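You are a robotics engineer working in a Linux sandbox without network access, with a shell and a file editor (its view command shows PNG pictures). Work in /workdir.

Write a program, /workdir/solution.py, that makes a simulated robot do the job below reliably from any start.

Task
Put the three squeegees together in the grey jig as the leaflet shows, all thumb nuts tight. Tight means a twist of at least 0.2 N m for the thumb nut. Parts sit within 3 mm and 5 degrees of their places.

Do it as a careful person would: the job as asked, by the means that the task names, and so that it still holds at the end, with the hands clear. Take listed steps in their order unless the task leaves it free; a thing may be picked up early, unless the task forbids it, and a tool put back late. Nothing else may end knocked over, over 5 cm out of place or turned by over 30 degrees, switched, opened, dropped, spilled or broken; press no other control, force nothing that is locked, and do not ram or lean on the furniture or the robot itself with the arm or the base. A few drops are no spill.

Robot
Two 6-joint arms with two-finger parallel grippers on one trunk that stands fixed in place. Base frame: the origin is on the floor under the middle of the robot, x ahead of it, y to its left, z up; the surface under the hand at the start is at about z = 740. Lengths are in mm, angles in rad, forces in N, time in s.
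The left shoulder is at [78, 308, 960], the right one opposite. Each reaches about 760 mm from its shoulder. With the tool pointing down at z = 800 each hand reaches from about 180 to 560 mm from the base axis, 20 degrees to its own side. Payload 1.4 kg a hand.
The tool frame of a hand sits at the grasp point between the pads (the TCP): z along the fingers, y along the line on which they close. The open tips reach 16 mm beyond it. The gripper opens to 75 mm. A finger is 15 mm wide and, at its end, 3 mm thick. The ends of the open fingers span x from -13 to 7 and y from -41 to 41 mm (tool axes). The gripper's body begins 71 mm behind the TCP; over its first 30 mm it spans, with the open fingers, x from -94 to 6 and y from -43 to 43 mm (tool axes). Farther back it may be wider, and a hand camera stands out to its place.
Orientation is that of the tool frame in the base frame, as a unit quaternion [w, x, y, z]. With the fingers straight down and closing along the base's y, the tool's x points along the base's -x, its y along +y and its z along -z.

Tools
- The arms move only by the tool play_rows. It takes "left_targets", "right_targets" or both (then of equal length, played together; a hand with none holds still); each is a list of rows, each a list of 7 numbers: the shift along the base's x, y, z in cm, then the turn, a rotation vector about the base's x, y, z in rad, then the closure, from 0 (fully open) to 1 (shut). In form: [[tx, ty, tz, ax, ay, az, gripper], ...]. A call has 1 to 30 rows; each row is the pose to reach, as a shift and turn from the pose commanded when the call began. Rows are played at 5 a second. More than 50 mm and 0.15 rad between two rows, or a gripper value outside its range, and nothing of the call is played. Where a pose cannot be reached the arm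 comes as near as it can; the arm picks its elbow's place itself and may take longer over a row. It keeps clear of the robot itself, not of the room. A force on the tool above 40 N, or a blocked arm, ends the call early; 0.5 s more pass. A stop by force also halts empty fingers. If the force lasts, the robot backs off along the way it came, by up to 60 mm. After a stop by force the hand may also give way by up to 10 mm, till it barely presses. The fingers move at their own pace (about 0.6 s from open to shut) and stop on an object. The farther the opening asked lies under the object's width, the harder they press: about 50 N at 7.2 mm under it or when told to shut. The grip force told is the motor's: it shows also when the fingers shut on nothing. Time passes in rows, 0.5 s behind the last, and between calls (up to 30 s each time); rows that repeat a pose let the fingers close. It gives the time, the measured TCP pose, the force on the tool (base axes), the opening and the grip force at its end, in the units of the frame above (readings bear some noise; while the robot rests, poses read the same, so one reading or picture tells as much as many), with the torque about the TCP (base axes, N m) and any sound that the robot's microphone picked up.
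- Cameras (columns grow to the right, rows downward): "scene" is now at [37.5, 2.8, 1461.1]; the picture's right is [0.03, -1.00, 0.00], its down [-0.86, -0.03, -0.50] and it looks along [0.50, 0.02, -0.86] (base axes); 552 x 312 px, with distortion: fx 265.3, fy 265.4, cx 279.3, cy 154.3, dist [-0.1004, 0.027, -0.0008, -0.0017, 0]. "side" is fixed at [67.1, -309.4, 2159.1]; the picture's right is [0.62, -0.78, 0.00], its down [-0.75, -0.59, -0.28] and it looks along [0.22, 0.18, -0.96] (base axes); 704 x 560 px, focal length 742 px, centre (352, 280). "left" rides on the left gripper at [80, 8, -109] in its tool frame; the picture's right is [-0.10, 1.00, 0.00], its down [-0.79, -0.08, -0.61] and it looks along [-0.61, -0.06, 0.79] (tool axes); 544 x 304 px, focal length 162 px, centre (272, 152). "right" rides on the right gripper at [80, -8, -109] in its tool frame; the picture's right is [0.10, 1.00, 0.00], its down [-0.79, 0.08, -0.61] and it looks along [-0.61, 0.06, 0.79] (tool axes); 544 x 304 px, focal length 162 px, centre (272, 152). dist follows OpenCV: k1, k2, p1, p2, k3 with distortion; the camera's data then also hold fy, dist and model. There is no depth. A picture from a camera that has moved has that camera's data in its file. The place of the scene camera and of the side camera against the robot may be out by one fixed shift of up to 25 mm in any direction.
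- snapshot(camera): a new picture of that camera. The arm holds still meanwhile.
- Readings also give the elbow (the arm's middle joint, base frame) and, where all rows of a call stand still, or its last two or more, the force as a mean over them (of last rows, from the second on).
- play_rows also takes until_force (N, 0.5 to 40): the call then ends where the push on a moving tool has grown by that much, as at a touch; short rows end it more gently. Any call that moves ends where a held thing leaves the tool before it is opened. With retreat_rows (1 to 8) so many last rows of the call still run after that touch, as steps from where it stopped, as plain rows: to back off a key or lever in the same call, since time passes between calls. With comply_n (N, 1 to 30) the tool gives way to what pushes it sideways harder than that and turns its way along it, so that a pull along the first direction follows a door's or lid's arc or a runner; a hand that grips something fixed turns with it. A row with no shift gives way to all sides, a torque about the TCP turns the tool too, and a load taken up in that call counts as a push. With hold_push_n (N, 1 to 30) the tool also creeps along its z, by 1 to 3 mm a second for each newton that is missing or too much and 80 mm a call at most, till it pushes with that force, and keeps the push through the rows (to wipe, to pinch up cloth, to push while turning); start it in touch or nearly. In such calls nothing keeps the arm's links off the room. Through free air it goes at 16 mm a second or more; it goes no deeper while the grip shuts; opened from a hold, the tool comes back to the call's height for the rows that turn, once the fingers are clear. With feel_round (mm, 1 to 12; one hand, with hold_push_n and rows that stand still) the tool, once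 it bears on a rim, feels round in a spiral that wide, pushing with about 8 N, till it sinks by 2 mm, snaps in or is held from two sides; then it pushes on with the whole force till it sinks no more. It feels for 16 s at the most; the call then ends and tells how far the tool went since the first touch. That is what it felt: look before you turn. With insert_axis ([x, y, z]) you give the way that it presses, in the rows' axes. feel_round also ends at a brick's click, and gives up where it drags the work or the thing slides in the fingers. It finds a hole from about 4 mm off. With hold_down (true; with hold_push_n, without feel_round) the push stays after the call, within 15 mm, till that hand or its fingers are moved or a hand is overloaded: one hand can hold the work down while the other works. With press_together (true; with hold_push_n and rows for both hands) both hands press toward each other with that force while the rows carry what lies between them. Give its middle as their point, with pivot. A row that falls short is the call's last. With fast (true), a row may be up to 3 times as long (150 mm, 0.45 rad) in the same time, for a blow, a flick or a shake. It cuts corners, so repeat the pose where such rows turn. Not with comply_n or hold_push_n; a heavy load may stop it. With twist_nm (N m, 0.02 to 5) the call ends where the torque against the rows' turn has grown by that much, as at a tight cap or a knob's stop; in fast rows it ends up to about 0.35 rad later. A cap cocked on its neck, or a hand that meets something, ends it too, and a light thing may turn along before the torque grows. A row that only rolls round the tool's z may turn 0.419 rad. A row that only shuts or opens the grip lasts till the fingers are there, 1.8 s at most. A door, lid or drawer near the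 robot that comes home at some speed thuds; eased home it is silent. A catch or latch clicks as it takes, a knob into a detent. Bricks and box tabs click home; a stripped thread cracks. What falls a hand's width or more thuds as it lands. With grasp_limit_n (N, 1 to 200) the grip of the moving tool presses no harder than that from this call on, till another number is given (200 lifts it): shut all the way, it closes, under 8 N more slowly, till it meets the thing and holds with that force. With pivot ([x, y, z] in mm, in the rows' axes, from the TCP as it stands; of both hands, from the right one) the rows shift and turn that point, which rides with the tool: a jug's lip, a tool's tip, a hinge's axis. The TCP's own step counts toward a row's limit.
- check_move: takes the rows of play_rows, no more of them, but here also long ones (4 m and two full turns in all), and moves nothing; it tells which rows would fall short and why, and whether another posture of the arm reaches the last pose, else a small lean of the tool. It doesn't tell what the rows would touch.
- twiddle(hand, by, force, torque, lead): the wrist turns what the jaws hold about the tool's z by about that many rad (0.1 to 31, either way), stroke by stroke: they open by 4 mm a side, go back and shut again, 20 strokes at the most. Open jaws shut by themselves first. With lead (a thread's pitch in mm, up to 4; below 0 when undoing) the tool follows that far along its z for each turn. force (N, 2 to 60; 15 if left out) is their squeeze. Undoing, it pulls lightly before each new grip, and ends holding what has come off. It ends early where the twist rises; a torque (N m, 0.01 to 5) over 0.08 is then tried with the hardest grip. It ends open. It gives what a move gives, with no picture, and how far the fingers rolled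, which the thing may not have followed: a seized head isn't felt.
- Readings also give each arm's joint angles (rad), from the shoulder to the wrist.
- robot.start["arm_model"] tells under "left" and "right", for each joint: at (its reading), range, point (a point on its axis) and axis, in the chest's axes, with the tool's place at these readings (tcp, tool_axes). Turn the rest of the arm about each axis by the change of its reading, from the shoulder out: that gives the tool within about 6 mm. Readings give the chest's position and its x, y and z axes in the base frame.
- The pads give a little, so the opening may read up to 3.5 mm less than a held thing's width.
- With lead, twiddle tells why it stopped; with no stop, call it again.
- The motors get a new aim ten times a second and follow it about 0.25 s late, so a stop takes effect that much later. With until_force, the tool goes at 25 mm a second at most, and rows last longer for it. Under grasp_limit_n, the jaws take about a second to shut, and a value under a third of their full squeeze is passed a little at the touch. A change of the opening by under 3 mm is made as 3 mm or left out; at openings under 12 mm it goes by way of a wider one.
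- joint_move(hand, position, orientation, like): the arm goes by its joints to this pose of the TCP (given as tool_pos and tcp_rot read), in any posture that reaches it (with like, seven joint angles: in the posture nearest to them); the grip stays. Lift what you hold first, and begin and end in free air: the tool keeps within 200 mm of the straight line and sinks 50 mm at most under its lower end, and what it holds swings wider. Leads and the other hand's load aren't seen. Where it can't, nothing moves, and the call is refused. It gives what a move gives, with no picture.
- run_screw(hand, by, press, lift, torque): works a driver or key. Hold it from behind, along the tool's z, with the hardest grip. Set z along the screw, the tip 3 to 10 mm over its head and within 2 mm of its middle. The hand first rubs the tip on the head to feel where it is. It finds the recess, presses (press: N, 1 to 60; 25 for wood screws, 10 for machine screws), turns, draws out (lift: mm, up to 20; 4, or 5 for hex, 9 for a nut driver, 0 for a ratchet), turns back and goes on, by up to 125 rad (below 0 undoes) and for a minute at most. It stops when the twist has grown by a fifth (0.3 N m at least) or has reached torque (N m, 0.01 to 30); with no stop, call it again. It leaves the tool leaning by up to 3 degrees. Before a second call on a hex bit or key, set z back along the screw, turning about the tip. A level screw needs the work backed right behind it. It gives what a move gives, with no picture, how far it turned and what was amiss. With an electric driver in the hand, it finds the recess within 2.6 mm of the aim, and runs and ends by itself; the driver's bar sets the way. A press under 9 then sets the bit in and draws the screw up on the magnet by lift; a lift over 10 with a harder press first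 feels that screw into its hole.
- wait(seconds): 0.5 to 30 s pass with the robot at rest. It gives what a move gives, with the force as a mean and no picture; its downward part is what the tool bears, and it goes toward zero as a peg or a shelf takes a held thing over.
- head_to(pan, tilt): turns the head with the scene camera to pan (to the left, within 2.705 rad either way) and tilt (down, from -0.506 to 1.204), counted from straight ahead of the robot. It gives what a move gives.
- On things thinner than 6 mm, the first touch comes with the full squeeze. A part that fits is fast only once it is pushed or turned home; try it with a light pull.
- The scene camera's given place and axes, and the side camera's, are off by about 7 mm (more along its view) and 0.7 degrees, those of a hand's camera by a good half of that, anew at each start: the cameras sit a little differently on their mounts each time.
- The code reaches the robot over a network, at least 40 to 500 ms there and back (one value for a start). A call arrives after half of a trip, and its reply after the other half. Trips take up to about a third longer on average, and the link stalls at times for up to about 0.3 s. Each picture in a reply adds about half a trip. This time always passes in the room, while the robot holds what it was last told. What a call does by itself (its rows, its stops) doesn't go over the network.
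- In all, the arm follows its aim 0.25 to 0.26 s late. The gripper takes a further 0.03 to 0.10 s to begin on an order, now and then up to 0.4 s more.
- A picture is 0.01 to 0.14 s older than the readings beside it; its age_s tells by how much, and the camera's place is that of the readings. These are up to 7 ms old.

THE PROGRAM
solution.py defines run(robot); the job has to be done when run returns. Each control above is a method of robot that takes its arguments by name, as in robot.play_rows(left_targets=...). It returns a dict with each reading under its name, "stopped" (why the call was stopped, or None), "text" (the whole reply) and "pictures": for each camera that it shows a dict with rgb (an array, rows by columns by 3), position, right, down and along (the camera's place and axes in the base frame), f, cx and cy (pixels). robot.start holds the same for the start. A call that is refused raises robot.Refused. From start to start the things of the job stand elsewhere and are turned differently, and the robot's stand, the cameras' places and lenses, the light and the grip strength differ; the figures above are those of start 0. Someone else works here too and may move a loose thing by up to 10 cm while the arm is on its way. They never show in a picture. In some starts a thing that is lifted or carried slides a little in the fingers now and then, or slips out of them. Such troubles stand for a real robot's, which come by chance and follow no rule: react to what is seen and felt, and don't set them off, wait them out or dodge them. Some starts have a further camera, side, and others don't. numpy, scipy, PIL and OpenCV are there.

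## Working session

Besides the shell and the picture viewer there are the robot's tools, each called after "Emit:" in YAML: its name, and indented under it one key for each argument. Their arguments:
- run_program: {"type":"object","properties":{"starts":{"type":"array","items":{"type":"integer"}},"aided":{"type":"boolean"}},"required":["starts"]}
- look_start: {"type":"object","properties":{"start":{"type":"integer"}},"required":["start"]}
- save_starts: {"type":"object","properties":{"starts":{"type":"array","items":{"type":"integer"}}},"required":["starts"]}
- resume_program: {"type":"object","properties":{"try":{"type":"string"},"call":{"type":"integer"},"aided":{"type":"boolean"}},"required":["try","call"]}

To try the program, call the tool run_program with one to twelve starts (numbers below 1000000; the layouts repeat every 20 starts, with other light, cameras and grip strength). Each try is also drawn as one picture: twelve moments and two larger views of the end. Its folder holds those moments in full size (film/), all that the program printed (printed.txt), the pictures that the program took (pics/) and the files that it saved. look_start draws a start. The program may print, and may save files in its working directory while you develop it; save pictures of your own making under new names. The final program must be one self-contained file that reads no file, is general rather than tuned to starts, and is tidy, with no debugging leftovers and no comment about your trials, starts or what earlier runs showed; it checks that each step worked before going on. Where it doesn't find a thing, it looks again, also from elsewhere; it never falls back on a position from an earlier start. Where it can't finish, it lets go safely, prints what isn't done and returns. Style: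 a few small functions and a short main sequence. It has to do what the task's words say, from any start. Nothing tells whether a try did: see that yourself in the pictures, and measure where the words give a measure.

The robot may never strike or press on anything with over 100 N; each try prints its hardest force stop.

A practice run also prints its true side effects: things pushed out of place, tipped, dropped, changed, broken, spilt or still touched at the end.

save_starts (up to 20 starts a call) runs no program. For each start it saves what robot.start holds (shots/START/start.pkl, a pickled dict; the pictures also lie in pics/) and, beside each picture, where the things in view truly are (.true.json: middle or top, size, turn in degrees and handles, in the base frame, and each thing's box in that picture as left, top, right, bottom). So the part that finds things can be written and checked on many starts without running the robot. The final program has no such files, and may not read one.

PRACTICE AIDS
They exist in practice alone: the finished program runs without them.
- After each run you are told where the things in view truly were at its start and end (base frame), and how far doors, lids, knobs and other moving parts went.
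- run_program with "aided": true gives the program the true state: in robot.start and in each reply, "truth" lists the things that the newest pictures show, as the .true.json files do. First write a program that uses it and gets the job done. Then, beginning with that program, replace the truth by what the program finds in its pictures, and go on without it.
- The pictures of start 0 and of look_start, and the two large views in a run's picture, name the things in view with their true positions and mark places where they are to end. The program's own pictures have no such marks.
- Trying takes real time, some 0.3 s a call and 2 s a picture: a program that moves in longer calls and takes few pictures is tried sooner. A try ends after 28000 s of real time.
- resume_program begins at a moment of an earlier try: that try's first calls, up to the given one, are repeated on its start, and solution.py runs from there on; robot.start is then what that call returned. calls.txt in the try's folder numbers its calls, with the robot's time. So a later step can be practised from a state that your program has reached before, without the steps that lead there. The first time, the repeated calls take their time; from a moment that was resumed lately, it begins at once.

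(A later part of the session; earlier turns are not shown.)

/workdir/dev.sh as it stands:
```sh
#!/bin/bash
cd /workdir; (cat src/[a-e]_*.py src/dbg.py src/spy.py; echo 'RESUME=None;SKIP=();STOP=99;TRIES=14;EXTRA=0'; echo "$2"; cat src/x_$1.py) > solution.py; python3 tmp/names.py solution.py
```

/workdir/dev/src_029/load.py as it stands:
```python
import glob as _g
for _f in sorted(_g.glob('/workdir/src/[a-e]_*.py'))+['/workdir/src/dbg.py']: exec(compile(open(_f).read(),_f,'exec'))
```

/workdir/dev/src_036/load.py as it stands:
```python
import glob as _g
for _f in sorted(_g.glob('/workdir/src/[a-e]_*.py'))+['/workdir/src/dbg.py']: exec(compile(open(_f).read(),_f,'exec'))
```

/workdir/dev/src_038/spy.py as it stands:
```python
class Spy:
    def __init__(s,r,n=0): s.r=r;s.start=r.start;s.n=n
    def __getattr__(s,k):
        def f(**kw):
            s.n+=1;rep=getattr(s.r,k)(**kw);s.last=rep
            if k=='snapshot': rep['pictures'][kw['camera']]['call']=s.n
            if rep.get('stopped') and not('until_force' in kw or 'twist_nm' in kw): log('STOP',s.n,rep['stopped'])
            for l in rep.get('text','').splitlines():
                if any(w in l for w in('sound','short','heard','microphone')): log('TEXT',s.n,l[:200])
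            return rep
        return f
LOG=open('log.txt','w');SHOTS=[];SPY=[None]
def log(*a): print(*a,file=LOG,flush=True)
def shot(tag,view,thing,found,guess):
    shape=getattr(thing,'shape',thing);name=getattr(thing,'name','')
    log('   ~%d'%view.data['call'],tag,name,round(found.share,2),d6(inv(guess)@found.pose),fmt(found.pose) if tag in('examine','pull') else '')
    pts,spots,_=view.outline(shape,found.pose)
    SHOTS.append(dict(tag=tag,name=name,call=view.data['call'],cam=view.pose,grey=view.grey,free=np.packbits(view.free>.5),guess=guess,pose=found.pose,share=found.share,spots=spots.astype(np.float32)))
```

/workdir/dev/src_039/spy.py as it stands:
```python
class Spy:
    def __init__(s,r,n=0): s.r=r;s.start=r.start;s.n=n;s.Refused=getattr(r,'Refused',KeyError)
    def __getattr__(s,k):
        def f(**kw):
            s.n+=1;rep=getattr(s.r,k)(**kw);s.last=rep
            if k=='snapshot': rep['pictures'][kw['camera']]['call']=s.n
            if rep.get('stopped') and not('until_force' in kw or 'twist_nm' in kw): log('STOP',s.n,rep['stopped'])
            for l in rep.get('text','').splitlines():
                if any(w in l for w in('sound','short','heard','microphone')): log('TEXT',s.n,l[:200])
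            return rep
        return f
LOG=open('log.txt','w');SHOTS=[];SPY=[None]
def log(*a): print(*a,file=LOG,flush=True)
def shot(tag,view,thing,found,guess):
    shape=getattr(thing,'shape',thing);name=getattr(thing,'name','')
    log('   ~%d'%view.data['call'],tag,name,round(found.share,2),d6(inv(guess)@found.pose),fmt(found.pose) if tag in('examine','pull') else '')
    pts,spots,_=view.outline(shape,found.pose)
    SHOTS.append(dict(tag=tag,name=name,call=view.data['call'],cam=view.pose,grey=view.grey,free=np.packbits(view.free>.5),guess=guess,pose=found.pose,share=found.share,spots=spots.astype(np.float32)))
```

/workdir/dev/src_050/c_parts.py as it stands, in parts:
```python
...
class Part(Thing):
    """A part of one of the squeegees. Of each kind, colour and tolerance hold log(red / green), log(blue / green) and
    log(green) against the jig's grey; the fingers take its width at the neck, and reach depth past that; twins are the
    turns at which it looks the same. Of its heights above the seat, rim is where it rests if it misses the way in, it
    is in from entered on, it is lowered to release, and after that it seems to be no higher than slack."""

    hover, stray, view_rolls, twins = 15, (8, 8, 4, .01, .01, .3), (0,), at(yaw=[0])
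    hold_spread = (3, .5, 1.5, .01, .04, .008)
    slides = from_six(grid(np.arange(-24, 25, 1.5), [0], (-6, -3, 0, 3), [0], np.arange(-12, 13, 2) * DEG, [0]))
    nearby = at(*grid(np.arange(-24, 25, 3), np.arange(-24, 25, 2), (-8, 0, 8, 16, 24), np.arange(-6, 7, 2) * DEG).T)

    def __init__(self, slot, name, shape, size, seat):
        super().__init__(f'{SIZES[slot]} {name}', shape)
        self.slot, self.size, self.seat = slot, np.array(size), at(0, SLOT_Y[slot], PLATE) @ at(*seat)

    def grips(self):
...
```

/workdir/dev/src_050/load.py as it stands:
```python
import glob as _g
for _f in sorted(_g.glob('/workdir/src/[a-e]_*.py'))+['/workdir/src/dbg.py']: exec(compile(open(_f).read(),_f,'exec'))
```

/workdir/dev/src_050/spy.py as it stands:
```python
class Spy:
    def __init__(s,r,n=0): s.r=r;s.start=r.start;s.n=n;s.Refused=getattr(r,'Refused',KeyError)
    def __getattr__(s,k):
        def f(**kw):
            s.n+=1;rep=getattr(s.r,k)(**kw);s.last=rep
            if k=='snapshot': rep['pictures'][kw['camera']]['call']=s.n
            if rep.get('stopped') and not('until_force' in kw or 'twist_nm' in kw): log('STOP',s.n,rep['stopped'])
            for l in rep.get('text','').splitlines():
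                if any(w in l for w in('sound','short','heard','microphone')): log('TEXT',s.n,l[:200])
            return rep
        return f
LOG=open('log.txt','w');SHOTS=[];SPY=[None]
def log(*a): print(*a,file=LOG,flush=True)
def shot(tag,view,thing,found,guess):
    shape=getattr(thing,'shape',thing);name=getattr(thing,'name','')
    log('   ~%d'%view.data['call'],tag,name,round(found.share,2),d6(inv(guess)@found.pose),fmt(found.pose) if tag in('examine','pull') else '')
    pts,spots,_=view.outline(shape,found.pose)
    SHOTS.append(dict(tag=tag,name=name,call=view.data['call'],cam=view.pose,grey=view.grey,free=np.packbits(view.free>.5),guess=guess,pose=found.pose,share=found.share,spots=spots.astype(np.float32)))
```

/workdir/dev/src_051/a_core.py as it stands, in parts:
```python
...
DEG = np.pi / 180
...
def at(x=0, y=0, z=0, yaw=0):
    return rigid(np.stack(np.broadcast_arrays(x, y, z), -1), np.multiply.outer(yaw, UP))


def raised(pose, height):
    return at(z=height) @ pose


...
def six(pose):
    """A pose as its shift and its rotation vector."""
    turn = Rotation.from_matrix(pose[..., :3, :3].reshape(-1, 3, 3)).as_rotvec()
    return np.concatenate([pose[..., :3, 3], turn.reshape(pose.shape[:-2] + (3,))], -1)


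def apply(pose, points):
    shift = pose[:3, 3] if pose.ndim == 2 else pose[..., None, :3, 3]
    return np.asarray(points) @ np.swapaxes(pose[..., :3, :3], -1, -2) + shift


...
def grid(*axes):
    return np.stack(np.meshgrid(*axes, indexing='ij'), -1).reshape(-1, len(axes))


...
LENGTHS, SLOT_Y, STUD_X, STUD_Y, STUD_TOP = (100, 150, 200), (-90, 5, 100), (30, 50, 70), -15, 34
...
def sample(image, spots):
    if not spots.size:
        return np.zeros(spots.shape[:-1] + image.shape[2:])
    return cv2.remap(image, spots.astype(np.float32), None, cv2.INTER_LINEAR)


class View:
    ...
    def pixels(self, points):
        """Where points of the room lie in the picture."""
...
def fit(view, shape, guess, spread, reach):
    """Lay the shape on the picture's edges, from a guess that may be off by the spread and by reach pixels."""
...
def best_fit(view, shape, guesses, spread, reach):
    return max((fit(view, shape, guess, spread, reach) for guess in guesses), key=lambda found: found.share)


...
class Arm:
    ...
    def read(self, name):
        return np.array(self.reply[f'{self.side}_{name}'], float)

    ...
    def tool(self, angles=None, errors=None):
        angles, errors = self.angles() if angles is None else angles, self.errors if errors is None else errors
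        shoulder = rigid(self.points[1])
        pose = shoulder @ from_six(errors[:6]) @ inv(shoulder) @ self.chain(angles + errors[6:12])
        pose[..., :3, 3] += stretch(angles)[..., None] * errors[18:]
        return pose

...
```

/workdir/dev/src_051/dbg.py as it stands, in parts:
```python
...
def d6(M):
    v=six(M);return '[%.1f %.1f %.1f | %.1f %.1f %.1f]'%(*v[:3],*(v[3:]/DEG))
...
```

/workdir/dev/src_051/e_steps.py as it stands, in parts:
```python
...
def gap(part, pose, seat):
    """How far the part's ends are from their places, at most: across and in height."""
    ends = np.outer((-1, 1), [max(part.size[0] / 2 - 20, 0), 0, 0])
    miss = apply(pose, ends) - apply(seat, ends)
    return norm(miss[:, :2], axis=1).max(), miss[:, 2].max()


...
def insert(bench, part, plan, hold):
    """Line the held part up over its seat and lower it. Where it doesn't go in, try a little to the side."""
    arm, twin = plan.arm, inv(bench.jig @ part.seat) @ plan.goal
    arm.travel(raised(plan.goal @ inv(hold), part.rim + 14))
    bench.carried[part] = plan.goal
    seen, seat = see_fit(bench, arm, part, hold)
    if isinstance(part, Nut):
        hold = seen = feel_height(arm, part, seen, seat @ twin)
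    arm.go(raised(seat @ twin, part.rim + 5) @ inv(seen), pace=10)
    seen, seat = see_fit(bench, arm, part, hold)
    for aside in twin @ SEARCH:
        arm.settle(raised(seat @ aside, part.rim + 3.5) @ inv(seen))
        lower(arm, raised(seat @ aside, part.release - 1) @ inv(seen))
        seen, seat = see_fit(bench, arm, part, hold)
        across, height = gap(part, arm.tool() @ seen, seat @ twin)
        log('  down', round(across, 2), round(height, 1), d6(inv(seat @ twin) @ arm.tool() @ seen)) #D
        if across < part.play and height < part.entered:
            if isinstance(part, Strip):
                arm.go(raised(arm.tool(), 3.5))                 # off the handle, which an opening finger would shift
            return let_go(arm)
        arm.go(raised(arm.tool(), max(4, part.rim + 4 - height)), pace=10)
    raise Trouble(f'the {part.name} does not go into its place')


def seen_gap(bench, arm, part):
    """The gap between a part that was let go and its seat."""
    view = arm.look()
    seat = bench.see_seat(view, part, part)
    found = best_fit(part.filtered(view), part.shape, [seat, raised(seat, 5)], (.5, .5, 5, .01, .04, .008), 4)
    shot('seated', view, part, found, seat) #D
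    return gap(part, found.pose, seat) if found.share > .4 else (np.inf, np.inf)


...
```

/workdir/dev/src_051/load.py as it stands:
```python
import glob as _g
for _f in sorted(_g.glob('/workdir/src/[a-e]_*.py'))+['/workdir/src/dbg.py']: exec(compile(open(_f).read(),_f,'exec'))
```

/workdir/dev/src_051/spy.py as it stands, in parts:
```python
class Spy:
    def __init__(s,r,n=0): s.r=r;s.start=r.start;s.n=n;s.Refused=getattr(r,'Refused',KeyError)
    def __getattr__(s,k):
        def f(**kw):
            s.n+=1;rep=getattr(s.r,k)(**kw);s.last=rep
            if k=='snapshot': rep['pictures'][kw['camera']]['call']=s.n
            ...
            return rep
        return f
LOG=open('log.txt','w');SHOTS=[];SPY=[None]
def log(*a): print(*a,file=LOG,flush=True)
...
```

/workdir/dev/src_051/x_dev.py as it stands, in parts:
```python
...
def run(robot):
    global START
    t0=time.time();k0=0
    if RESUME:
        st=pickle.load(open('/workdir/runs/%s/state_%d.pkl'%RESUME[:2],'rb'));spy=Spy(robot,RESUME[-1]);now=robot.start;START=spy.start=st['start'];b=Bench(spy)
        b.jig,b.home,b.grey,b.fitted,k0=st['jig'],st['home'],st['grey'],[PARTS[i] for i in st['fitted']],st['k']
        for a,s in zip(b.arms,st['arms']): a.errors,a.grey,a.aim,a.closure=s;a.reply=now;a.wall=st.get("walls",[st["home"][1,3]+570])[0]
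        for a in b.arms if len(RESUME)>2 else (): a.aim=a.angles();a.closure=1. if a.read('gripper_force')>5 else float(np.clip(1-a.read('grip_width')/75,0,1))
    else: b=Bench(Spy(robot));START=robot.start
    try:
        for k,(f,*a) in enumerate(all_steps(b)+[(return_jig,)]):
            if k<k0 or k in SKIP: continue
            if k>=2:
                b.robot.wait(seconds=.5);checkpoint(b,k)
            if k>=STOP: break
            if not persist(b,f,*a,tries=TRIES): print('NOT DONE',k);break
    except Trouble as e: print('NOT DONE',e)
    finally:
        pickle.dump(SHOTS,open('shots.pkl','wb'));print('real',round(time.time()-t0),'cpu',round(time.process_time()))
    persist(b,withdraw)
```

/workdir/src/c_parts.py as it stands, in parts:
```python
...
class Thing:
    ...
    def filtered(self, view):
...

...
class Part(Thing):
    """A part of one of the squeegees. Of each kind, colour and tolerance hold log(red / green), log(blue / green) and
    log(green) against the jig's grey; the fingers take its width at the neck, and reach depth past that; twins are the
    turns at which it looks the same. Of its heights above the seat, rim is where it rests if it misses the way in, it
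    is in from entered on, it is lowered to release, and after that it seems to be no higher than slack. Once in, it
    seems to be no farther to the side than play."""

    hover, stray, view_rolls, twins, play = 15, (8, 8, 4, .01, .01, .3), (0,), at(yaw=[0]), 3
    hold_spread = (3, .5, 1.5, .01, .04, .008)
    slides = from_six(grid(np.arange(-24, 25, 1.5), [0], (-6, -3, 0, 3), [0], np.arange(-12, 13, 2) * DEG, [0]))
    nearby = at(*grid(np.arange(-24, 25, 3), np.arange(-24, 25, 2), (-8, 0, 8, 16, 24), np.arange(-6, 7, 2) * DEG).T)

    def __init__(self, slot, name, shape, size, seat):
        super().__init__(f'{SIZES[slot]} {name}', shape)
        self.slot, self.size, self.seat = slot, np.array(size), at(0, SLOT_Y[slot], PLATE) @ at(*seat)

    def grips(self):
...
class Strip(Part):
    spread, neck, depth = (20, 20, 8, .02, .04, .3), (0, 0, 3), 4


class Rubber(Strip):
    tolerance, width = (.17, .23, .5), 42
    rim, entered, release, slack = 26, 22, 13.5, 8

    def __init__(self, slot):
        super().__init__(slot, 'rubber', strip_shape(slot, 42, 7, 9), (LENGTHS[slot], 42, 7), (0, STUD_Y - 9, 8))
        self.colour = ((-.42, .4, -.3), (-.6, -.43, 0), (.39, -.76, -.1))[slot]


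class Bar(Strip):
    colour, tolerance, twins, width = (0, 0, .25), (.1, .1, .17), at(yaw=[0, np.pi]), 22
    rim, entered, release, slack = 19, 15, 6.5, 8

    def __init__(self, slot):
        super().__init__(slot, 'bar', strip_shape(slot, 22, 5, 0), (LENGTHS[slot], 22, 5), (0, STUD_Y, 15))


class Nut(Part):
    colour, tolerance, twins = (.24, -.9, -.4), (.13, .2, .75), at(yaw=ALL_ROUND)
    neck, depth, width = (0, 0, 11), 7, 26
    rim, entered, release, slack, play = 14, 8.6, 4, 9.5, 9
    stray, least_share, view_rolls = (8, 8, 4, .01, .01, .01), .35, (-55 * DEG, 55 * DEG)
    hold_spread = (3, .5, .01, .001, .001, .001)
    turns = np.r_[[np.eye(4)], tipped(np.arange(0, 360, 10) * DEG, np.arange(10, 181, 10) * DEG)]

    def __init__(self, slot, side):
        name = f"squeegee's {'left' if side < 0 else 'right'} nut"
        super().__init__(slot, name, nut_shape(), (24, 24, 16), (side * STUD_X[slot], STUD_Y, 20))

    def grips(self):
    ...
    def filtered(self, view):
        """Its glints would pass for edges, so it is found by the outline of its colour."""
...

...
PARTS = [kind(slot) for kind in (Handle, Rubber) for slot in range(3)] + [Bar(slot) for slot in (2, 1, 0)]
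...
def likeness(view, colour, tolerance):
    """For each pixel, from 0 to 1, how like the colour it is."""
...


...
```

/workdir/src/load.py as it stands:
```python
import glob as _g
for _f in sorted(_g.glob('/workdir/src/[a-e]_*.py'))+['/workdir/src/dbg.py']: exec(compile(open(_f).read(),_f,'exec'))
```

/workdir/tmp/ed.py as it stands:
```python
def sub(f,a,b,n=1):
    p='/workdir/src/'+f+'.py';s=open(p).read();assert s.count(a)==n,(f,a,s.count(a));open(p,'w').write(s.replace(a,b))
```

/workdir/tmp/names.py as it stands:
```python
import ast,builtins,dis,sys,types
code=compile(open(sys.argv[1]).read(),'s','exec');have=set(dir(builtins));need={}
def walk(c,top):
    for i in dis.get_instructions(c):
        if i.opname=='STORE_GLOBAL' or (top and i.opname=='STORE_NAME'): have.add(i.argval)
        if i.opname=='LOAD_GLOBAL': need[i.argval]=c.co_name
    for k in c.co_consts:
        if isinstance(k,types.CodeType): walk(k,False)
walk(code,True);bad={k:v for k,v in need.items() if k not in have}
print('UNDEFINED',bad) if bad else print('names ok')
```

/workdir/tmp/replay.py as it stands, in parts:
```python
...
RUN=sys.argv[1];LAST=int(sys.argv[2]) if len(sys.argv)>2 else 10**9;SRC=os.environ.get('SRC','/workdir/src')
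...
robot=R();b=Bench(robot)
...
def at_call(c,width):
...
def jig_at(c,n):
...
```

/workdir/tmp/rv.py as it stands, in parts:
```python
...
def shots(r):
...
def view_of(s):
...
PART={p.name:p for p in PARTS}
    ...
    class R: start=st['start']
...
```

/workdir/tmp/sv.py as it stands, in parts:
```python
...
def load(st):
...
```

View /workdir/tmp/m.png

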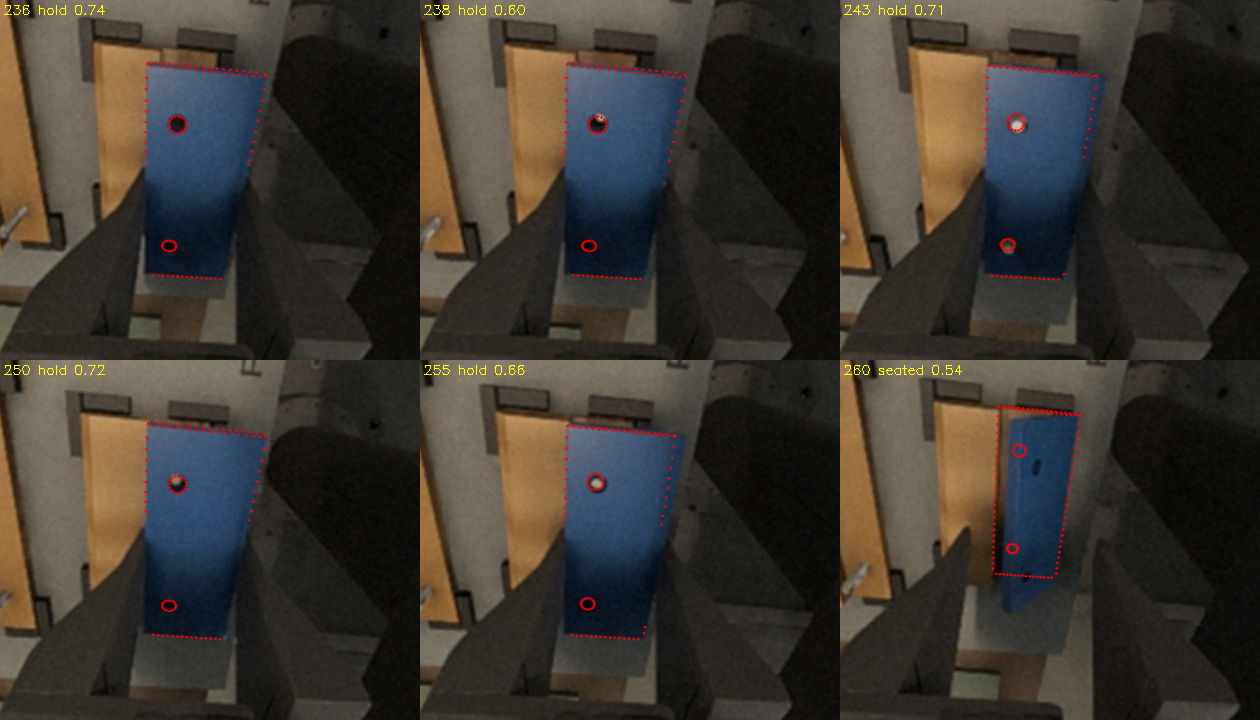

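```bash
cd /workdir/tmp && cat > t_hf.py <<'E'
exec(open('/workdir/tmp/rv.py').read())
n=0
for r in sorted(glob.glob('/workdir/runs/050*'))+['052_start918']:
    r=os.path.basename(r)
    for s in shots(r):
        if s['tag']!='hold' or 'nut' in s['name']: continue
        v=view_of(s);g=s['guess'];p=PART[s['name']];f=fit(v,p.shape,g,p.hold_spread,5);n+=1
        d=six(inv(f.pose)@s['pose'])
        if norm(d[:3])>1.5 or abs(d[4])>1.5*DEG: print(r[-3:],s['call'],s['name'],'%.2f'%f.share,d6(inv(g)@f.pose),'%.2f'%s['share'],d6(inv(g)@s['pose']))
print(n)
E
python3 t_hf.py; cd ..; for f in runs/04[0-9]*/log.txt runs/050*/log.txt; do awk -v f=$f '/^==/{nut=/nut/} nut&&/^  felt/{s=$2} nut&&/^  down/{s=s" ("$2","$3")"; if($3>8.3&&$3<12.6)m=1} /seated|TROUBLE/{if(m&&length(s)<110)print substr(f,6,12),s,$0~/TROUBLE/?"T":""; m=0}' $f; done
```

```text
718 379 long bar 0.70 [-1.0 -0.0 0.4 | -0.0 -1.5 0.0] 0.77 [-0.7 0.0 -1.3 | 0.1 -1.6 -0.1]
802 331 long bar 0.57 [-0.2 0.3 0.9 | -0.1 -1.3 -0.0] 0.58 [-1.9 0.7 3.8 | -0.1 -2.1 0.1]
804 272 medium rubber 0.62 [-0.2 -0.2 -0.2 | -0.1 -0.5 0.2] 0.84 [1.7 0.0 0.3 | -0.2 -0.1 0.1]
804 362 long bar 0.68 [0.5 -0.1 1.4 | -0.1 -0.0 -0.2] 0.79 [-1.3 -0.3 0.9 | -0.1 -0.2 -0.1]
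804 364 long bar 0.65 [0.6 -0.1 1.6 | -0.1 -0.0 -0.2] 0.80 [-1.3 -0.2 0.8 | -0.1 -0.1 -0.1]
804 370 long bar 0.71 [0.4 -0.1 1.8 | -0.1 0.4 -0.2] 0.75 [-1.4 -0.2 1.1 | -0.2 0.3 -0.1]
804 398 medium bar 0.63 [0.8 -0.1 1.0 | -0.1 0.9 -0.3] 0.69 [4.3 -0.0 2.0 | -0.0 1.7 -0.4]
805 481 medium bar 0.56 [-0.4 0.1 -0.8 | 0.0 -0.1 0.0] 0.66 [-3.2 -0.1 1.7 | -0.1 -2.3 -0.1]
805 485 medium bar 0.55 [-0.5 0.1 -0.2 | 0.0 -0.2 -0.0] 0.59 [0.6 0.2 2.3 | 0.0 -4.6 0.1]
809 313 long bar 0.67 [0.5 0.1 0.2 | -0.1 0.2 -0.0] 0.72 [-2.0 0.0 -0.7 | -0.1 -0.1 0.0]
810 477 medium bar 0.71 [0.6 0.1 0.2 | 0.0 -1.8 -0.3] 0.77 [-3.0 0.0 0.6 | 0.1 -1.4 -0.3]
811 332 medium rubber 0.79 [-0.3 0.5 1.6 | 0.1 2.0 -0.7] 0.93 [-0.1 0.1 -0.5 | 0.1 0.1 -0.3]
811 481 medium bar 0.54 [-0.6 0.3 -0.1 | 0.0 -0.1 -0.1] 0.65 [1.6 0.2 4.8 | 0.1 -11.7 -0.0]
811 510 medium bar 0.54 [1.0 -0.2 -0.2 | 0.0 0.4 0.1] 0.62 [-0.6 0.1 0.5 | -0.0 4.5 -0.1]
818 418 long bar 0.62 [-0.4 0.1 -1.4 | -0.0 0.9 0.3] 0.72 [0.3 0.0 -0.6 | -0.0 -0.6 0.2]
819 153 medium handle 0.66 [-0.1 0.2 2.1 | 0.3 -1.8 0.2] 0.81 [-0.7 0.1 -0.1 | -0.0 0.5 0.1]
918 243 short rubber 0.58 [-0.7 0.5 -2.7 | -0.0 3.0 0.1] 0.71 [-1.8 0.7 -5.0 | 0.0 5.2 0.3]
918 255 short rubber 0.53 [-0.8 0.6 -3.1 | -0.1 3.1 0.3] 0.66 [-2.0 0.9 -6.0 | -0.1 5.7 0.6]
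343
044_start419 20.6 (0.2,12.9) (0.32,12.5) (2.17,5.5) 
047_start600 15.1 (9.57,6.8) (1.25,8.5) 
049_start709 14.7 (0.36,13.0) (2.15,12.5) (1.83,5.1) 
049_start717 14.1 (1.17,10.7) (2.63,13.0) (0.8,6.0) 
050_start810 15.0 (0.67,12.5) (1.99,5.9) 
050_start810 15.0 (11.47,6.5) (11.21,9.4) (1.35,14.0) (1.77,5.7) 
```

```bash
cd /workdir/tmp && cat > t_ab.py <<'E'
exec(open('/workdir/tmp/rv.py').read())
import collections;R=collections.defaultdict(list)
for r in sorted(glob.glob('/workdir/runs/050*'))+['052_start918']:
    r=os.path.basename(r)
    for s in shots(r):
        if s['tag']!='seated' or 'nut' in s['name']: continue
        v=view_of(s);p=PART[s['name']];size,kind=s['name'].split()
        tests=[('real',p)]+([('absent',PART[size+' '+dict(handle='rubber',rubber='bar',bar="squeegee's left nut")[kind]])])
        for tag,q in tests:
            seat=s['guess']@inv(p.seat)@q.seat
            f=best_fit(q.filtered(v),q.shape,[seat,raised(seat,5)],(.5,.5,5,.01,.04,.008),4)
            rub=PARTS[3+q.slot];pts=grid(np.linspace(-.45,.45,19)*q.size[0],(-6,6),[0]);top=seat@inv(q.seat)@at(0,SLOT_Y[q.slot]+STUD_Y,q.seat[2,3]+q.size[2])
            sp=v.pixels(apply(top,pts))[None];c=sample(likeness(v,rub.colour,(*rub.tolerance[:2],2)),sp)[sample(v.free,sp)>.99]
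            R[type(q).__name__,tag if r[:3]=='050' else tag+'918'].append((f.share,*gap(q,f.pose,seat),np.median(c),q.slot))
for k,v in sorted(R.items()):
    v=np.array(v);print(k,len(v),'pass now',((v[:,0]>.4)&(v[:,1]<2.8)&(v[:,2]<8)).sum(),'with bound',((v[:,0]>.4)&(v[:,1]<2.8)&(v[:,2]<8)&(v[:,2]>-4)).sum())
    for i,n in enumerate(('share','across','h','col')): print('   ',n,np.percentile(v[:,i],[0,5,25,50,75,95,100]))
pickle.dump(dict(R),open('ab.pkl','wb'))
E
python3 t_ab.py
```

```text
('Bar', 'absent') 36 pass now 26 with bound 26
    share [0.32 0.38 0.48 0.52 0.55 0.59 0.6 ]
    across [0.4  1.01 1.33 1.52 1.79 1.95 2.06]
    h [-3.96 -2.79 -0.51  2.75  6.99 11.   15.23]
    col [0.57 0.6  0.68 0.83 0.86 0.87 0.89]
('Bar', 'absent918') 1 pass now 0 with bound 0
    share [0.38 0.38 0.38 0.38 0.38 0.38 0.38]
    across [1.83 1.83 1.83 1.83 1.83 1.83 1.83]
    h [2.22 2.22 2.22 2.22 2.22 2.22 2.22]
    col [0.54 0.54 0.54 0.54 0.54 0.54 0.54]
('Bar', 'real') 36 pass now 36 with bound 36
    share [0.64 0.67 0.79 0.82 0.85 0.9  0.93]
    across [0.1  0.13 0.27 0.6  0.8  1.08 1.28]
    h [-1.86 -1.6  -1.11 -0.25  0.08  4.19  7.57]
    col [0.   0.   0.   0.   0.01 0.02 0.02]
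('Handle', 'real') 36 pass now 36 with bound 36
    share [0.73 0.75 0.81 0.84 0.86 0.92 0.93]
    across [0.05 0.06 0.1  0.14 0.2  0.37 0.44]
    h [-0.3  -0.01  0.2   0.34  0.61  1.86  2.67]
    col [0.   0.   0.   0.   0.08 0.13 0.14]
('Nut', 'absent') 36 pass now 0 with bound 0
    share [0.   0.   0.   0.   0.06 0.13 0.14]
    across [0.   0.   0.   0.   0.05 0.25 0.34]
    h [-5.82 -4.94 -0.39  0.    0.    0.23 11.47]
    col [0.   0.   0.   0.   0.01 0.02 0.04]
('Rubber', 'absent') 36 pass now 34 with bound 34
    share [0.46 0.48 0.51 0.57 0.63 0.68 0.71]
    across [0.1  0.18 0.32 0.49 0.66 1.08 1.32]
    h [-2.43 -0.84  1.01  2.2   4.56  7.49 11.9 ]
    col [0.   0.   0.   0.   0.11 0.14 0.15]
('Rubber', 'real') 36 pass now 36 with bound 36
    share [0.63 0.66 0.73 0.78 0.83 0.87 0.93]
    across [0.37 0.54 0.76 0.92 1.2  1.3  1.57]
    h [0.25 2.   3.02 4.14 5.11 6.41 7.16]
    col [0.58 0.6  0.69 0.83 0.86 0.88 0.89]
('Rubber', 'real918') 1 pass now 1 with bound 0
    share [0.54 0.54 0.54 0.54 0.54 0.54 0.54]
    across [2.55 2.55 2.55 2.55 2.55 2.55 2.55]
    h [-11.68 -11.68 -11.68 -11.68 -11.68 -11.68 -11.68]
    col [0.59 0.59 0.59 0.59 0.59 0.59 0.59]
```

```bash
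cd /workdir/tmp && cat > rall.py <<'E'
calls=sorted(PM);n=0;b.fitted=[]
for i,c in enumerate(calls[:-1]):
    if c<=robot.n and n==0 and c<80: continue
    if 'scene' in PM[c]: lastscene=c;continue
    if n<9 and 'scene' in PM[calls[i+1]] and sum(lastscene<k<=c for k in calls)>=5:
        jig_at(lastscene,n);part=PARTS[n];arm=at_call(c,part.width+14)
        d=apply(inv(b.jig@part.seat),arm.tool()[:3,3])
        if abs(d[0])<70 and abs(d[1])<25:
            print(c,part.name,np.round(seen_gap(b,arm,part),1),file=LOG);n+=1
print(RUN,n)
E
ls -d ../runs/05[12]_* | xargs -n1 basename | OMP_NUM_THREADS=1 OPENBLAS_NUM_THREADS=1 THEN=rall.py timeout 570 xargs -P2 -n1 python3 replay.py 2>&1 | tail -30 | tr '\n' ' '
```

```text
    START=pickle.load(open('/workdir/shots/%s/start.pkl'%run.split('start')[-1],'rb'))                       ~~~~^^^^^^^^^^^^^^^^^^^^^^^^^^^^^^^^^^^^^^^^^^^^^^^^^^^^^^^^^^^ FileNotFoundError: [Errno 2] No such file or directory: '/workdir/shots/919/start.pkl' Traceback (most recent call last):   File "/workdir/tmp/replay.py", line 8, in <module>     START=pickle.load(open('/workdir/shots/%s/start.pkl'%run.split('start')[-1],'rb'))                       ~~~~^^^^^^^^^^^^^^^^^^^^^^^^^^^^^^^^^^^^^^^^^^^^^^^^^^^^^^^^^^^ FileNotFoundError: [Errno 2] No such file or directory: '/workdir/shots/925/start.pkl' Traceback (most recent call last):   File "/workdir/tmp/replay.py", line 8, in <module>     START=pickle.load(open('/workdir/shots/%s/start.pkl'%run.split('start')[-1],'rb'))                       ~~~~^^^^^^^^^^^^^^^^^^^^^^^^^^^^^^^^^^^^^^^^^^^^^^^^^^^^^^^^^^^ FileNotFoundError: [Errno 2] No such file or directory: '/workdir/shots/929/start.pkl' Traceback (most recent call last):   File "/workdir/tmp/replay.py", line 8, in <module>     START=pickle.load(open('/workdir/shots/%s/start.pkl'%run.split('start')[-1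],'rb'))                       ~~~~^^^^^^^^^^^^^^^^^^^^^^^^^^^^^^^^^^^^^^^^^^^^^^^^^^^^^^^^^^^ FileNotFoundError: [Errno 2] No such file or directory: '/workdir/shots/931/start.pkl' Traceback (most recent call last):   File "/workdir/tmp/replay.py", line 8, in <module>     START=pickle.load(open('/workdir/shots/%s/start.pkl'%run.split('start')[-1],'rb'))                       ~~~~^^^^^^^^^^^^^^^^^^^^^^^^^^^^^^^^^^^^^^^^^^^^^^^^^^^^^^^^^^^ FileNotFoundError: [Errno 2] No such file or directory: '/workdir/shots/938/start.pkl' Traceback (most recent call last):   File "/workdir/tmp/replay.py", line 34, in <module>     exec(open('/workdir/tmp/'+os.environ['THEN']).read())     ~~~~^^^^^^^^^^^^^^^^^^^^^^^^^^^^^^^^^^^^^^^^^^^^^^^^^   File "<string>", line 5, in <module>   File "<string>", line 5, in <genexpr> NameError: name 'lastscene' is not defined 
```

Emit:
save_starts:
  starts: [900,901,902,903,904,905,906,907,908,909,910,911,912,913,915,917,919,925,929,931]

```text
shots/900: start.pkl, pics/000_scene.true.json, pics/000_right.true.json, pics/000_left.true.json, pics/000_side.true.json
shots/901: start.pkl, pics/000_scene.true.json, pics/000_right.true.json, pics/000_left.true.json, pics/000_side.true.json
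shots/902: start.pkl, pics/000_scene.true.json, pics/000_right.true.json, pics/000_left.true.json, pics/000_side.true.json
shots/903: start.pkl, pics/000_scene.true.json, pics/000_right.true.json, pics/000_left.true.json, pics/000_side.true.json
shots/904: start.pkl, pics/000_scene.true.json, pics/000_right.true.json, pics/000_left.true.json, pics/000_side.true.json
shots/905: start.pkl, pics/000_scene.true.json, pics/000_right.true.json, pics/000_left.true.json, pics/000_side.true.json
shots/906: start.pkl, pics/000_scene.true.json, pics/000_right.true.json, pics/000_left.true.json, pics/000_side.true.json
shots/907: start.pkl, pics/000_scene.true.json, pics/000_right.true.json, pics/000_left.true.json, pics/000_side.true.json
shots/908: start.pkl, pics/000_scene.true.json, pics/000_right.true.json, pics/000_left.true.json, pics/000_side.true.json
shots/909: start.pkl, pics/000_scene.true.json, pics/000_right.true.json, pics/000_left.true.json, pics/000_side.true.json
shots/910: start.pkl, pics/000_scene.true.json, pics/000_right.true.json, pics/000_left.true.json, pics/000_side.true.json
shots/911: start.pkl, pics/000_scene.true.json, pics/000_right.true.json, pics/000_left.true.json, pics/000_side.true.json
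shots/912: start.pkl, pics/000_scene.true.json, pics/000_right.true.json, pics/000_left.true.json, pics/000_side.true.json
shots/913: start.pkl, pics/000_scene.true.json, pics/000_right.true.json, pics/000_left.true.json, pics/000_side.true.json
shots/915: start.pkl, pics/000_scene.true.json, pics/000_right.true.json, pics/000_left.true.json, pics/000_side.true.json
shots/917: start.pkl, pics/000_scene.true.json, pics/000_right.true.json, pics/000_left.true.json, pics/000_side.true.json
shots/919: start.pkl, pics/000_scene.true.json, pics/000_right.true.json, pics/000_left.true.json, pics/000_side.true.json
shots/925: start.pkl, pics/000_scene.true.json, pics/000_right.true.json, pics/000_left.true.json, pics/000_side.true.json
shots/929: start.pkl, pics/000_scene.true.json, pics/000_right.true.json, pics/000_left.true.json, pics/000_side.true.json
shots/931: start.pkl, pics/000_scene.true.json, pics/000_right.true.json, pics/000_left.true.json, pics/000_side.true.json
```

```bash
cd /workdir/tmp && sed -i 's/^calls=sorted(PM);n=0/calls=sorted(PM);lastscene=robot.n;n0=robot.n;n=0/; s/if c<=robot.n and n==0 and c<80/if c<=n0/' rall.py; ls -d ../runs/05[12]_* | grep -v 938 | xargs -n1 basename | OMP_NUM_THREADS=1 OPENBLAS_NUM_THREADS=1 THEN=rall.py timeout 570 xargs -P2 -n1 python3 replay.py 2>&1 | tail -30 | tr '\n' ' '
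```

```text
051_start901 9 051_start900 9 051_start902 9 051_start903 9 051_start904 9 051_start905 9 051_start906 9 051_start907 9 051_start908 9 051_start909 9 051_start910 9 051_start911 9 052_start912 9 052_start913 9 052_start914 9 052_start915 9 052_start916 9 052_start917 9 052_start918 9 052_start919 9 052_start925 9 052_start929 9 052_start931 9 
```

```bash
cd /workdir/tmp && cat > t_ab.py <<'E'
exec(open('/workdir/tmp/rv.py').read())
import collections;R=collections.defaultdict(list)
for r in sorted(glob.glob('/workdir/runs/05*/shots.pkl')):
    r=r.split('/')[-2]
    for s in shots(r):
        if s['tag']!='seated' or 'nut' in s['name']: continue
        v=view_of(s);p=PART[s['name']];size,kind=s['name'].split()
        tests=[('real',p)]*(kind!='handle')+([('absent',PART[size+' '+dict(handle='rubber',rubber='bar')[kind]])] if kind!='bar' else [])
        for tag,q in tests:
            seat=s['guess']@inv(p.seat)@q.seat
            rub=PARTS[3+q.slot];L=likeness(v,rub.colour,(*rub.tolerance[:2],2))
            sp=v.pixels(apply(seat,grid(np.linspace(-.45,.45,19),(-.3,0,.3),[1])*q.size))[None];c=sample(L,sp)[sample(v.free,sp)>.99]
            R[type(q).__name__,tag,q.slot].append((round((c>.3).mean(),2),round(c.mean(),2),round(s['share'],2),round(gap(p,s['pose'],s['guess'])[1],1),int(r[-3:])))
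for k,v in sorted(R.items()):
    v=sorted(v);v=v[:4] if (k[0]=='Rubber')==(k[1]=='real') else v[::-1][:4];print(k,len(R[k]),[tuple(map(float,np.round(a,2))) for a in v])
for k in ('Rubber','Bar'):
    v=np.array(sum((R[k,'real',i] for i in range(3)),[]));print(k,np.sort(v[:,2])[:4],np.sort(v[:,3])[:4],np.sort(v[:,3])[-4:])
E
python3 t_ab.py
```

```text
('Bar', 'absent', 0) 35 [(0.72, 0.59, 0.77, 1.1, 929.0), (0.74, 0.59, 0.77, 5.3, 809.0), (0.74, 0.61, 0.63, 5.2, 805.0), (0.74, 0.61, 0.7, 2.8, 909.0)]
('Bar', 'absent', 1) 35 [(0.6, 0.51, 0.84, 8.4, 909.0), (0.6, 0.52, 0.79, 4.4, 929.0), (0.6, 0.53, 0.81, 4.6, 818.0), (0.61, 0.53, 0.78, 5.1, 809.0)]
('Bar', 'absent', 2) 35 [(0.6, 0.41, 0.78, 1.6, 916.0), (0.61, 0.44, 0.88, 2.0, 900.0), (0.61, 0.46, 0.83, 6.1, 919.0), (0.63, 0.45, 0.87, 3.3, 818.0)]
('Bar', 'real', 0) 35 [(0.0, 0.04, 0.91, -1.4, 906.0), (0.0, 0.04, 0.87, 1.8, 918.0), (0.0, 0.04, 0.87, 0.7, 912.0), (0.0, 0.03, 0.85, 0.1, 810.0)]
('Bar', 'real', 1) 35 [(0.0, 0.0, 0.93, 1.0, 913.0), (0.0, 0.0, 0.93, -0.9, 900.0), (0.0, 0.0, 0.93, -1.0, 800.0), (0.0, 0.0, 0.92, -1.0, 907.0)]
('Bar', 'real', 2) 35 [(0.0, 0.0, 0.9, -0.6, 925.0), (0.0, 0.0, 0.88, 3.9, 919.0), (0.0, 0.0, 0.88, 0.1, 810.0), (0.0, 0.0, 0.88, 0.1, 805.0)]
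('Rubber', 'absent', 0) 35 [(0.0, 0.01, 0.88, 0.5, 900.0), (0.0, 0.01, 0.86, 0.8, 911.0), (0.0, 0.01, 0.85, 0.5, 903.0), (0.0, 0.01, 0.85, 0.4, 905.0)]
('Rubber', 'absent', 1) 35 [(0.0, 0.0, 0.93, 0.3, 909.0), (0.0, 0.0, 0.91, 0.5, 902.0), (0.0, 0.0, 0.88, 0.5, 811.0), (0.0, 0.0, 0.88, 0.4, 931.0)]
('Rubber', 'absent', 2) 35 [(0.0, 0.09, 0.86, 0.7, 718.0), (0.0, 0.09, 0.71, 0.1, 914.0), (0.0, 0.08, 0.92, -0.1, 812.0), (0.0, 0.08, 0.89, -0.1, 915.0)]
('Rubber', 'real', 0) 35 [(0.84, 0.69, 0.77, 5.3, 809.0), (0.84, 0.7, 0.77, 1.1, 929.0), (0.84, 0.78, 0.74, 3.6, 802.0), (0.86, 0.71, 0.76, 6.0, 912.0)]
('Rubber', 'real', 1) 35 [(0.74, 0.62, 0.84, 8.4, 909.0), (0.74, 0.63, 0.79, 4.4, 929.0), (0.74, 0.64, 0.81, 4.6, 818.0), (0.74, 0.64, 0.82, 7.6, 919.0)]
('Rubber', 'real', 2) 35 [(0.67, 0.53, 0.83, -0.2, 905.0), (0.7, 0.49, 0.78, 1.6, 916.0), (0.7, 0.54, 0.83, 6.1, 919.0), (0.74, 0.52, 0.88, 2.0, 900.0)]
Rubber [0.54 0.63 0.64 0.65] [-11.6  -0.2   0.1   0.2] [7.8 7.8 7.9 8.4]
Bar [0.63 0.64 0.66 0.66] [-2.1 -2.1 -1.9 -1.8] [ 4.4  4.5  7.6 11. ]
```

```bash
cd /workdir/tmp && python3 - <<'E'
from ed import sub
sub('c_parts','''    is in from entered on, it is lowered to release, and after that it seems to be no higher than slack. Once in, it
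    seems to be no farther to the side than play."""

    hover, stray, view_rolls, twins, play = 15, (8, 8, 4, .01, .01, .3), (0,), at(yaw=[0]), 3
''','''    is in from entered on, it is lowered to release, and after that it seems to be no higher than slack."""

    hover, stray, view_rolls, twins = 15, (8, 8, 4, .01, .01, .3), (0,), at(yaw=[0])
''')
sub('c_parts','''    rim, entered, release, slack, play = 14, 8.6, 4, 9.5, 9
''','''    rim, entered, release, slack = 14, 10.5, 4, 9.5
''')
sub('c_parts','26, 22, 13.5, 8','26, 20.5, 13.5, 8')
sub('c_parts','19, 15, 6.5, 8','19, 14, 6.5, 8')
sub('c_parts','''    spread, neck, depth = (20, 20, 8, .02, .04, .3), (0, 0, 3), 4
''','''    spread, neck, depth = (20, 20, 8, .02, .04, .3), (0, 0, 3), 4

    def is_missing(self, view, seat):
        """The parts below have much the same edges, so this goes by the rubber's colour, which the bar has to hide."""
        spots = view.pixels(apply(seat, grid(np.linspace(-.45, .45, 19), (-.3, 0, .3), [1]) * self.size))[None]
        rubber = sample(likeness(view, Rubber.colours[self.slot], (*Rubber.tolerance[:2], 2)), spots) > .3
        return (rubber[sample(view.free, spots) > .99].mean() > .35) != isinstance(self, Rubber)
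''')
sub('c_parts','''    tolerance, width = (.17, .23, .5), 42
''','''    colours, tolerance, width = ((-.42, .4, -.3), (-.6, -.43, 0), (.39, -.76, -.1)), (.17, .23, .5), 42
''')
sub('c_parts','''        self.colour = ((-.42, .4, -.3), (-.6, -.43, 0), (.39, -.76, -.1))[slot]''','''        self.colour = self.colours[slot]''')
sub('e_steps','''        if across < part.play and height < part.entered:
''','''        as_taken = (arm.tool() @ hold - seat)[2, 3]             # one picture may mistake its height in the fingers
        if across < 8 and max(height, as_taken - 2) < part.entered:
''')
sub('e_steps','''round(height, 1), d6(inv(seat @ twin) @ arm.tool() @ seen)) #D''','''round(height, 1), round((arm.tool() @ hold - seat)[2, 3], 1), d6(inv(seat @ twin) @ arm.tool() @ seen)) #D''')
sub('e_steps','''    return gap(part, found.pose, seat) if found.share > .4 else (np.inf, np.inf)
''','''    missing = found.share < .4 or (found.pose - seat)[2, 3] < -6 or isinstance(part, Strip) and part.is_missing(view, seat)
    return (np.inf, np.inf) if missing else gap(part, found.pose, seat)
''')
E
cat > t_z.py <<'E'
import glob,re,numpy as np
for f in sorted(glob.glob('/workdir/runs/0[34][0-9]*/log.txt')+glob.glob('/workdir/runs/050*/log.txt')):
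    for l in open(f):
        if l.startswith('=='): k=l.split(' t ')[0].split()[-1]
        if ' hold ' in l: m=re.search(r'\[(.*)\|(.*)\]',l);d=list(map(float,(m[1]+m[2]).split()))
        if l.startswith('  down') and k in('handle','rubber','bar') and '[' in l:
            h=float(l.split()[2]);z=float(l.split('[')[1].split()[2]);e=dict(handle=4,rubber=20.5,bar=14)[k]
            if h<e and z-d[2]-2>e-2: print(f.split('/')[-2],k,h,round(z-d[2],1),d)
E
python3 t_z.py; cd ..; ./dev.sh dev 'TRIES=2;RESUME=("052_start914",1302)'; sed -n 1299,1305p runs/052_start914/calls.txt
```

```text
039_start307 rubber 15.4 20.8 [0.4, 0.2, -5.5, -0.1, -0.5, -0.2]
039_start309 handle 2.8 4.6 [0.2, -0.0, -2.4, -0.8, 0.6, 0.4]
names ok
1299 2292.3 s play_rows
1300 2293.3 s play_rows
1301 2297.9 s play_rows
1302 2299.1 s play_rows
1303 2300.1 s head_to
1304 2300.2 s snapshot
1305 2305.9 s play_rows
```

Emit:
resume_program:
  try: "052_start914"
  call: 1302

```text
start 914: the program ran to its end; ended at 2328 s after 16 calls; force stops 1, the hardest at 48 N; side effects: none; picture: runs/055_start914/film.png
truly, at the start (base frame, mm): squeegee jig middle [500.0, 0.0, 752.0], turned -90.0 degrees; long squeegee handle middle [629.0, 294.0, 766.0], turned -90.0 degrees; orange squeegee rubber middle [641.0, -311.0, 760.0], turned -85.0 degrees; long clamp bar middle [438.0, -328.0, 759.0], turned -85.0 degrees; medium squeegee handle middle [542.0, 294.0, 766.0], turned -90.0 degrees; green squeegee rubber middle [573.0, -316.0, 760.0], turned -85.0 degrees; medium clamp bar middle [389.0, -332.0, 759.0], turned -85.0 degrees; short squeegee handle middle [455.0, 295.0, 766.0], turned -90.0 degrees; blue squeegee rubber middle [505.0, -322.0, 760.0], turned -85.0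 degrees; short clamp bar middle [339.0, -337.0, 759.0], turned -85.0 degrees; thumb nut middle [306.0, 280.0, 753.0], turned 90.0 degrees; thumb nut middle [484.0, 184.0, 757.0], turned 116.0 degrees; thumb nut middle [528.0, 406.0, 757.0], turned -26.0 degrees; thumb nut middle [432.0, 412.0, 757.0], turned -46.0 degrees; thumb nut middle [398.0, 284.0, 757.0], turned -170.0 degrees; thumb nut middle [309.0, 212.0, 750.0], turned 0.0 degrees
truly, at the end (base frame, mm): squeegee jig middle [406.0, 0.0, 751.0], turned -90.0 degrees; long squeegee handle middle [505.0, 0.0, 773.0], turned -90.0 degrees; orange squeegee rubber middle [482.0, -1.0, 768.0], turned -90.0 degrees; long clamp bar middle [490.0, 0.0, 774.0], turned 90.0 degrees; medium squeegee handle middle [411.0, -1.0, 772.0], turned -90.0 degrees; green squeegee rubber middle [388.0, -1.0, 767.0], turned -90.0 degrees; medium clamp bar middle [396.0, -1.0, 773.0], turned 89.0 degrees; short squeegee handle middle [315.0, 0.0, 771.0], turned -90.0 degrees; blue squeegee rubber middle [291.0, -1.0, 766.0], turned -90.0 degrees; short clamp bar middle [300.0, 0.0, 773.0], turned 91.0 degrees; thumb nut middle [300.0, -30.0, 783.0], turned -103.0 degrees; thumb nut middle [490.0, -70.0, 785.0], turned 66.0 degrees; thumb nut middle [490.0, 70.0, 785.0], turned 13.0 degrees; thumb nut middle [300.0, 30.0, 783.0], turned -133.0 degrees; thumb nut middle [395.0, -51.0, 784.0], turned 164.0 degrees; thumb nut middle [396.0, 49.0, 784.0], turned 5.0 degrees
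Giving up: the jig is not where it was
NOT DONE 24
real 24 cpu 5
```

```bash
cd /workdir; d=$(ls -d runs/053*); echo $d; cut -c1-160 $d/log.txt
```

```text
ls: cannot access 'runs/053*': No such file or directory
cut: /log.txt: No such file or directory
```

```bash
cd /workdir; ls -d runs/05[3-9]*; cut -c1-160 runs/055_start914/log.txt; tail -25 solution.py | head -3; diff -r src dev/src_051 | grep -c '^[<>]'; python3 - <<'E'
import pickle
st=pickle.load(open('/workdir/runs/052_start914/state_1302.pkl','rb'));print([a[2].round(2) for a in st['arms']],st['start']['left_joint angles'])
E
```

```text
runs/055_start914
CHECKPOINT 1303
== return_jig t 2299.1
jig (417.1 4.9 740.0 y-90.0 t0.0 -0.0) 0.78
 plan jig left 28 (304.5 -53.3 773.0 y-90.0 t0.0 -0.0) (491.1 5.0 740.0 y-90.0 t0.0 -0.0) (378.6 -53.3 773.0 y-90.0 t0.0 -0.0) 1.47
   ~1308 pick jig 0.6 [4.6 -4.9 -4.8 | -0.4 0.2 0.2] 
STOP 1309 stopped in row 1 (left hand): the force on the tool passed its limit at 48 N (the readings are from after the stop); the commanded pose is now the mea
TROUBLE stopped in row 1 (left hand): the force on the tool passed its limit at 48 N (the readings are from after the stop); the commanded pose is now the measu
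== return_jig t 2310.4
jig (416.5 4.8 740.0 y-89.9 t0.1 -0.0) 0.79
 plan jig right 28 (303.9 62.8 772.8 y90.1 t-0.1 0.0) (491.1 5.0 740.0 y-89.9 t0.1 -0.0) (378.4 63.0 772.8 y90.1 t-0.1 0.0) 1.54
TEXT 1314 right hand out of reach, approached as far as the arm can: row 10 (row 10: joint 4 at its end (1 is at the shoulder); short by 11.0 mm and 0.0 rad)
TEXT 1315 right hand out of reach, approached as far as the arm can: row 11 (row 11: the arm would meet the robot's body; short by 25.0 mm and 0.052 rad)
   ~1316 pick jig 0.0 [0.0 -0.0 0.0 | -0.0 0.0 0.0] 
TROUBLE the jig is not where it was
== withdraw t 2323.8
TEXT 1317 right hand out of reach, approached as far as the arm can: row 12 (row 12: joint 4 at its end (1 is at the shoulder); short by 19.0 mm and 0.035 rad)
TEXT 1318 right hand out of reach, approached as far as the arm can: row 1 (row 1: joint 4 at its end (1 is at the shoulder); short by 6.0 mm and 0.017 rad)
RESUME=None;SKIP=();STOP=99;TRIES=14;EXTRA=0
TRIES=2;RESUME=("052_start914",1302)
def checkpoint(b,k):
29
[array([-0.47,  0.08,  1.71,  1.35,  1.58, -0.47]), array([0.49, 0.18, 1.55, 1.41, 1.57, 0.48])] [-0.469, 0.084, 0.0, 1.705, 1.351, 1.58, -0.468]
```

```bash
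cd /workdir; sed -i 's/for a in b.arms if len(RESUME)>2 else ():/for a in b.arms:/' src/x_dev.py; ./dev.sh dev 'TRIES=2;RESUME=("052_start914",1302)'; grep -n "a.aim=a.angles" solution.py | cut -c1-80
```

```text
names ok
1449:        for a in b.arms: a.aim=a.angles();a.closure=1. if a.read('gripper_f
```

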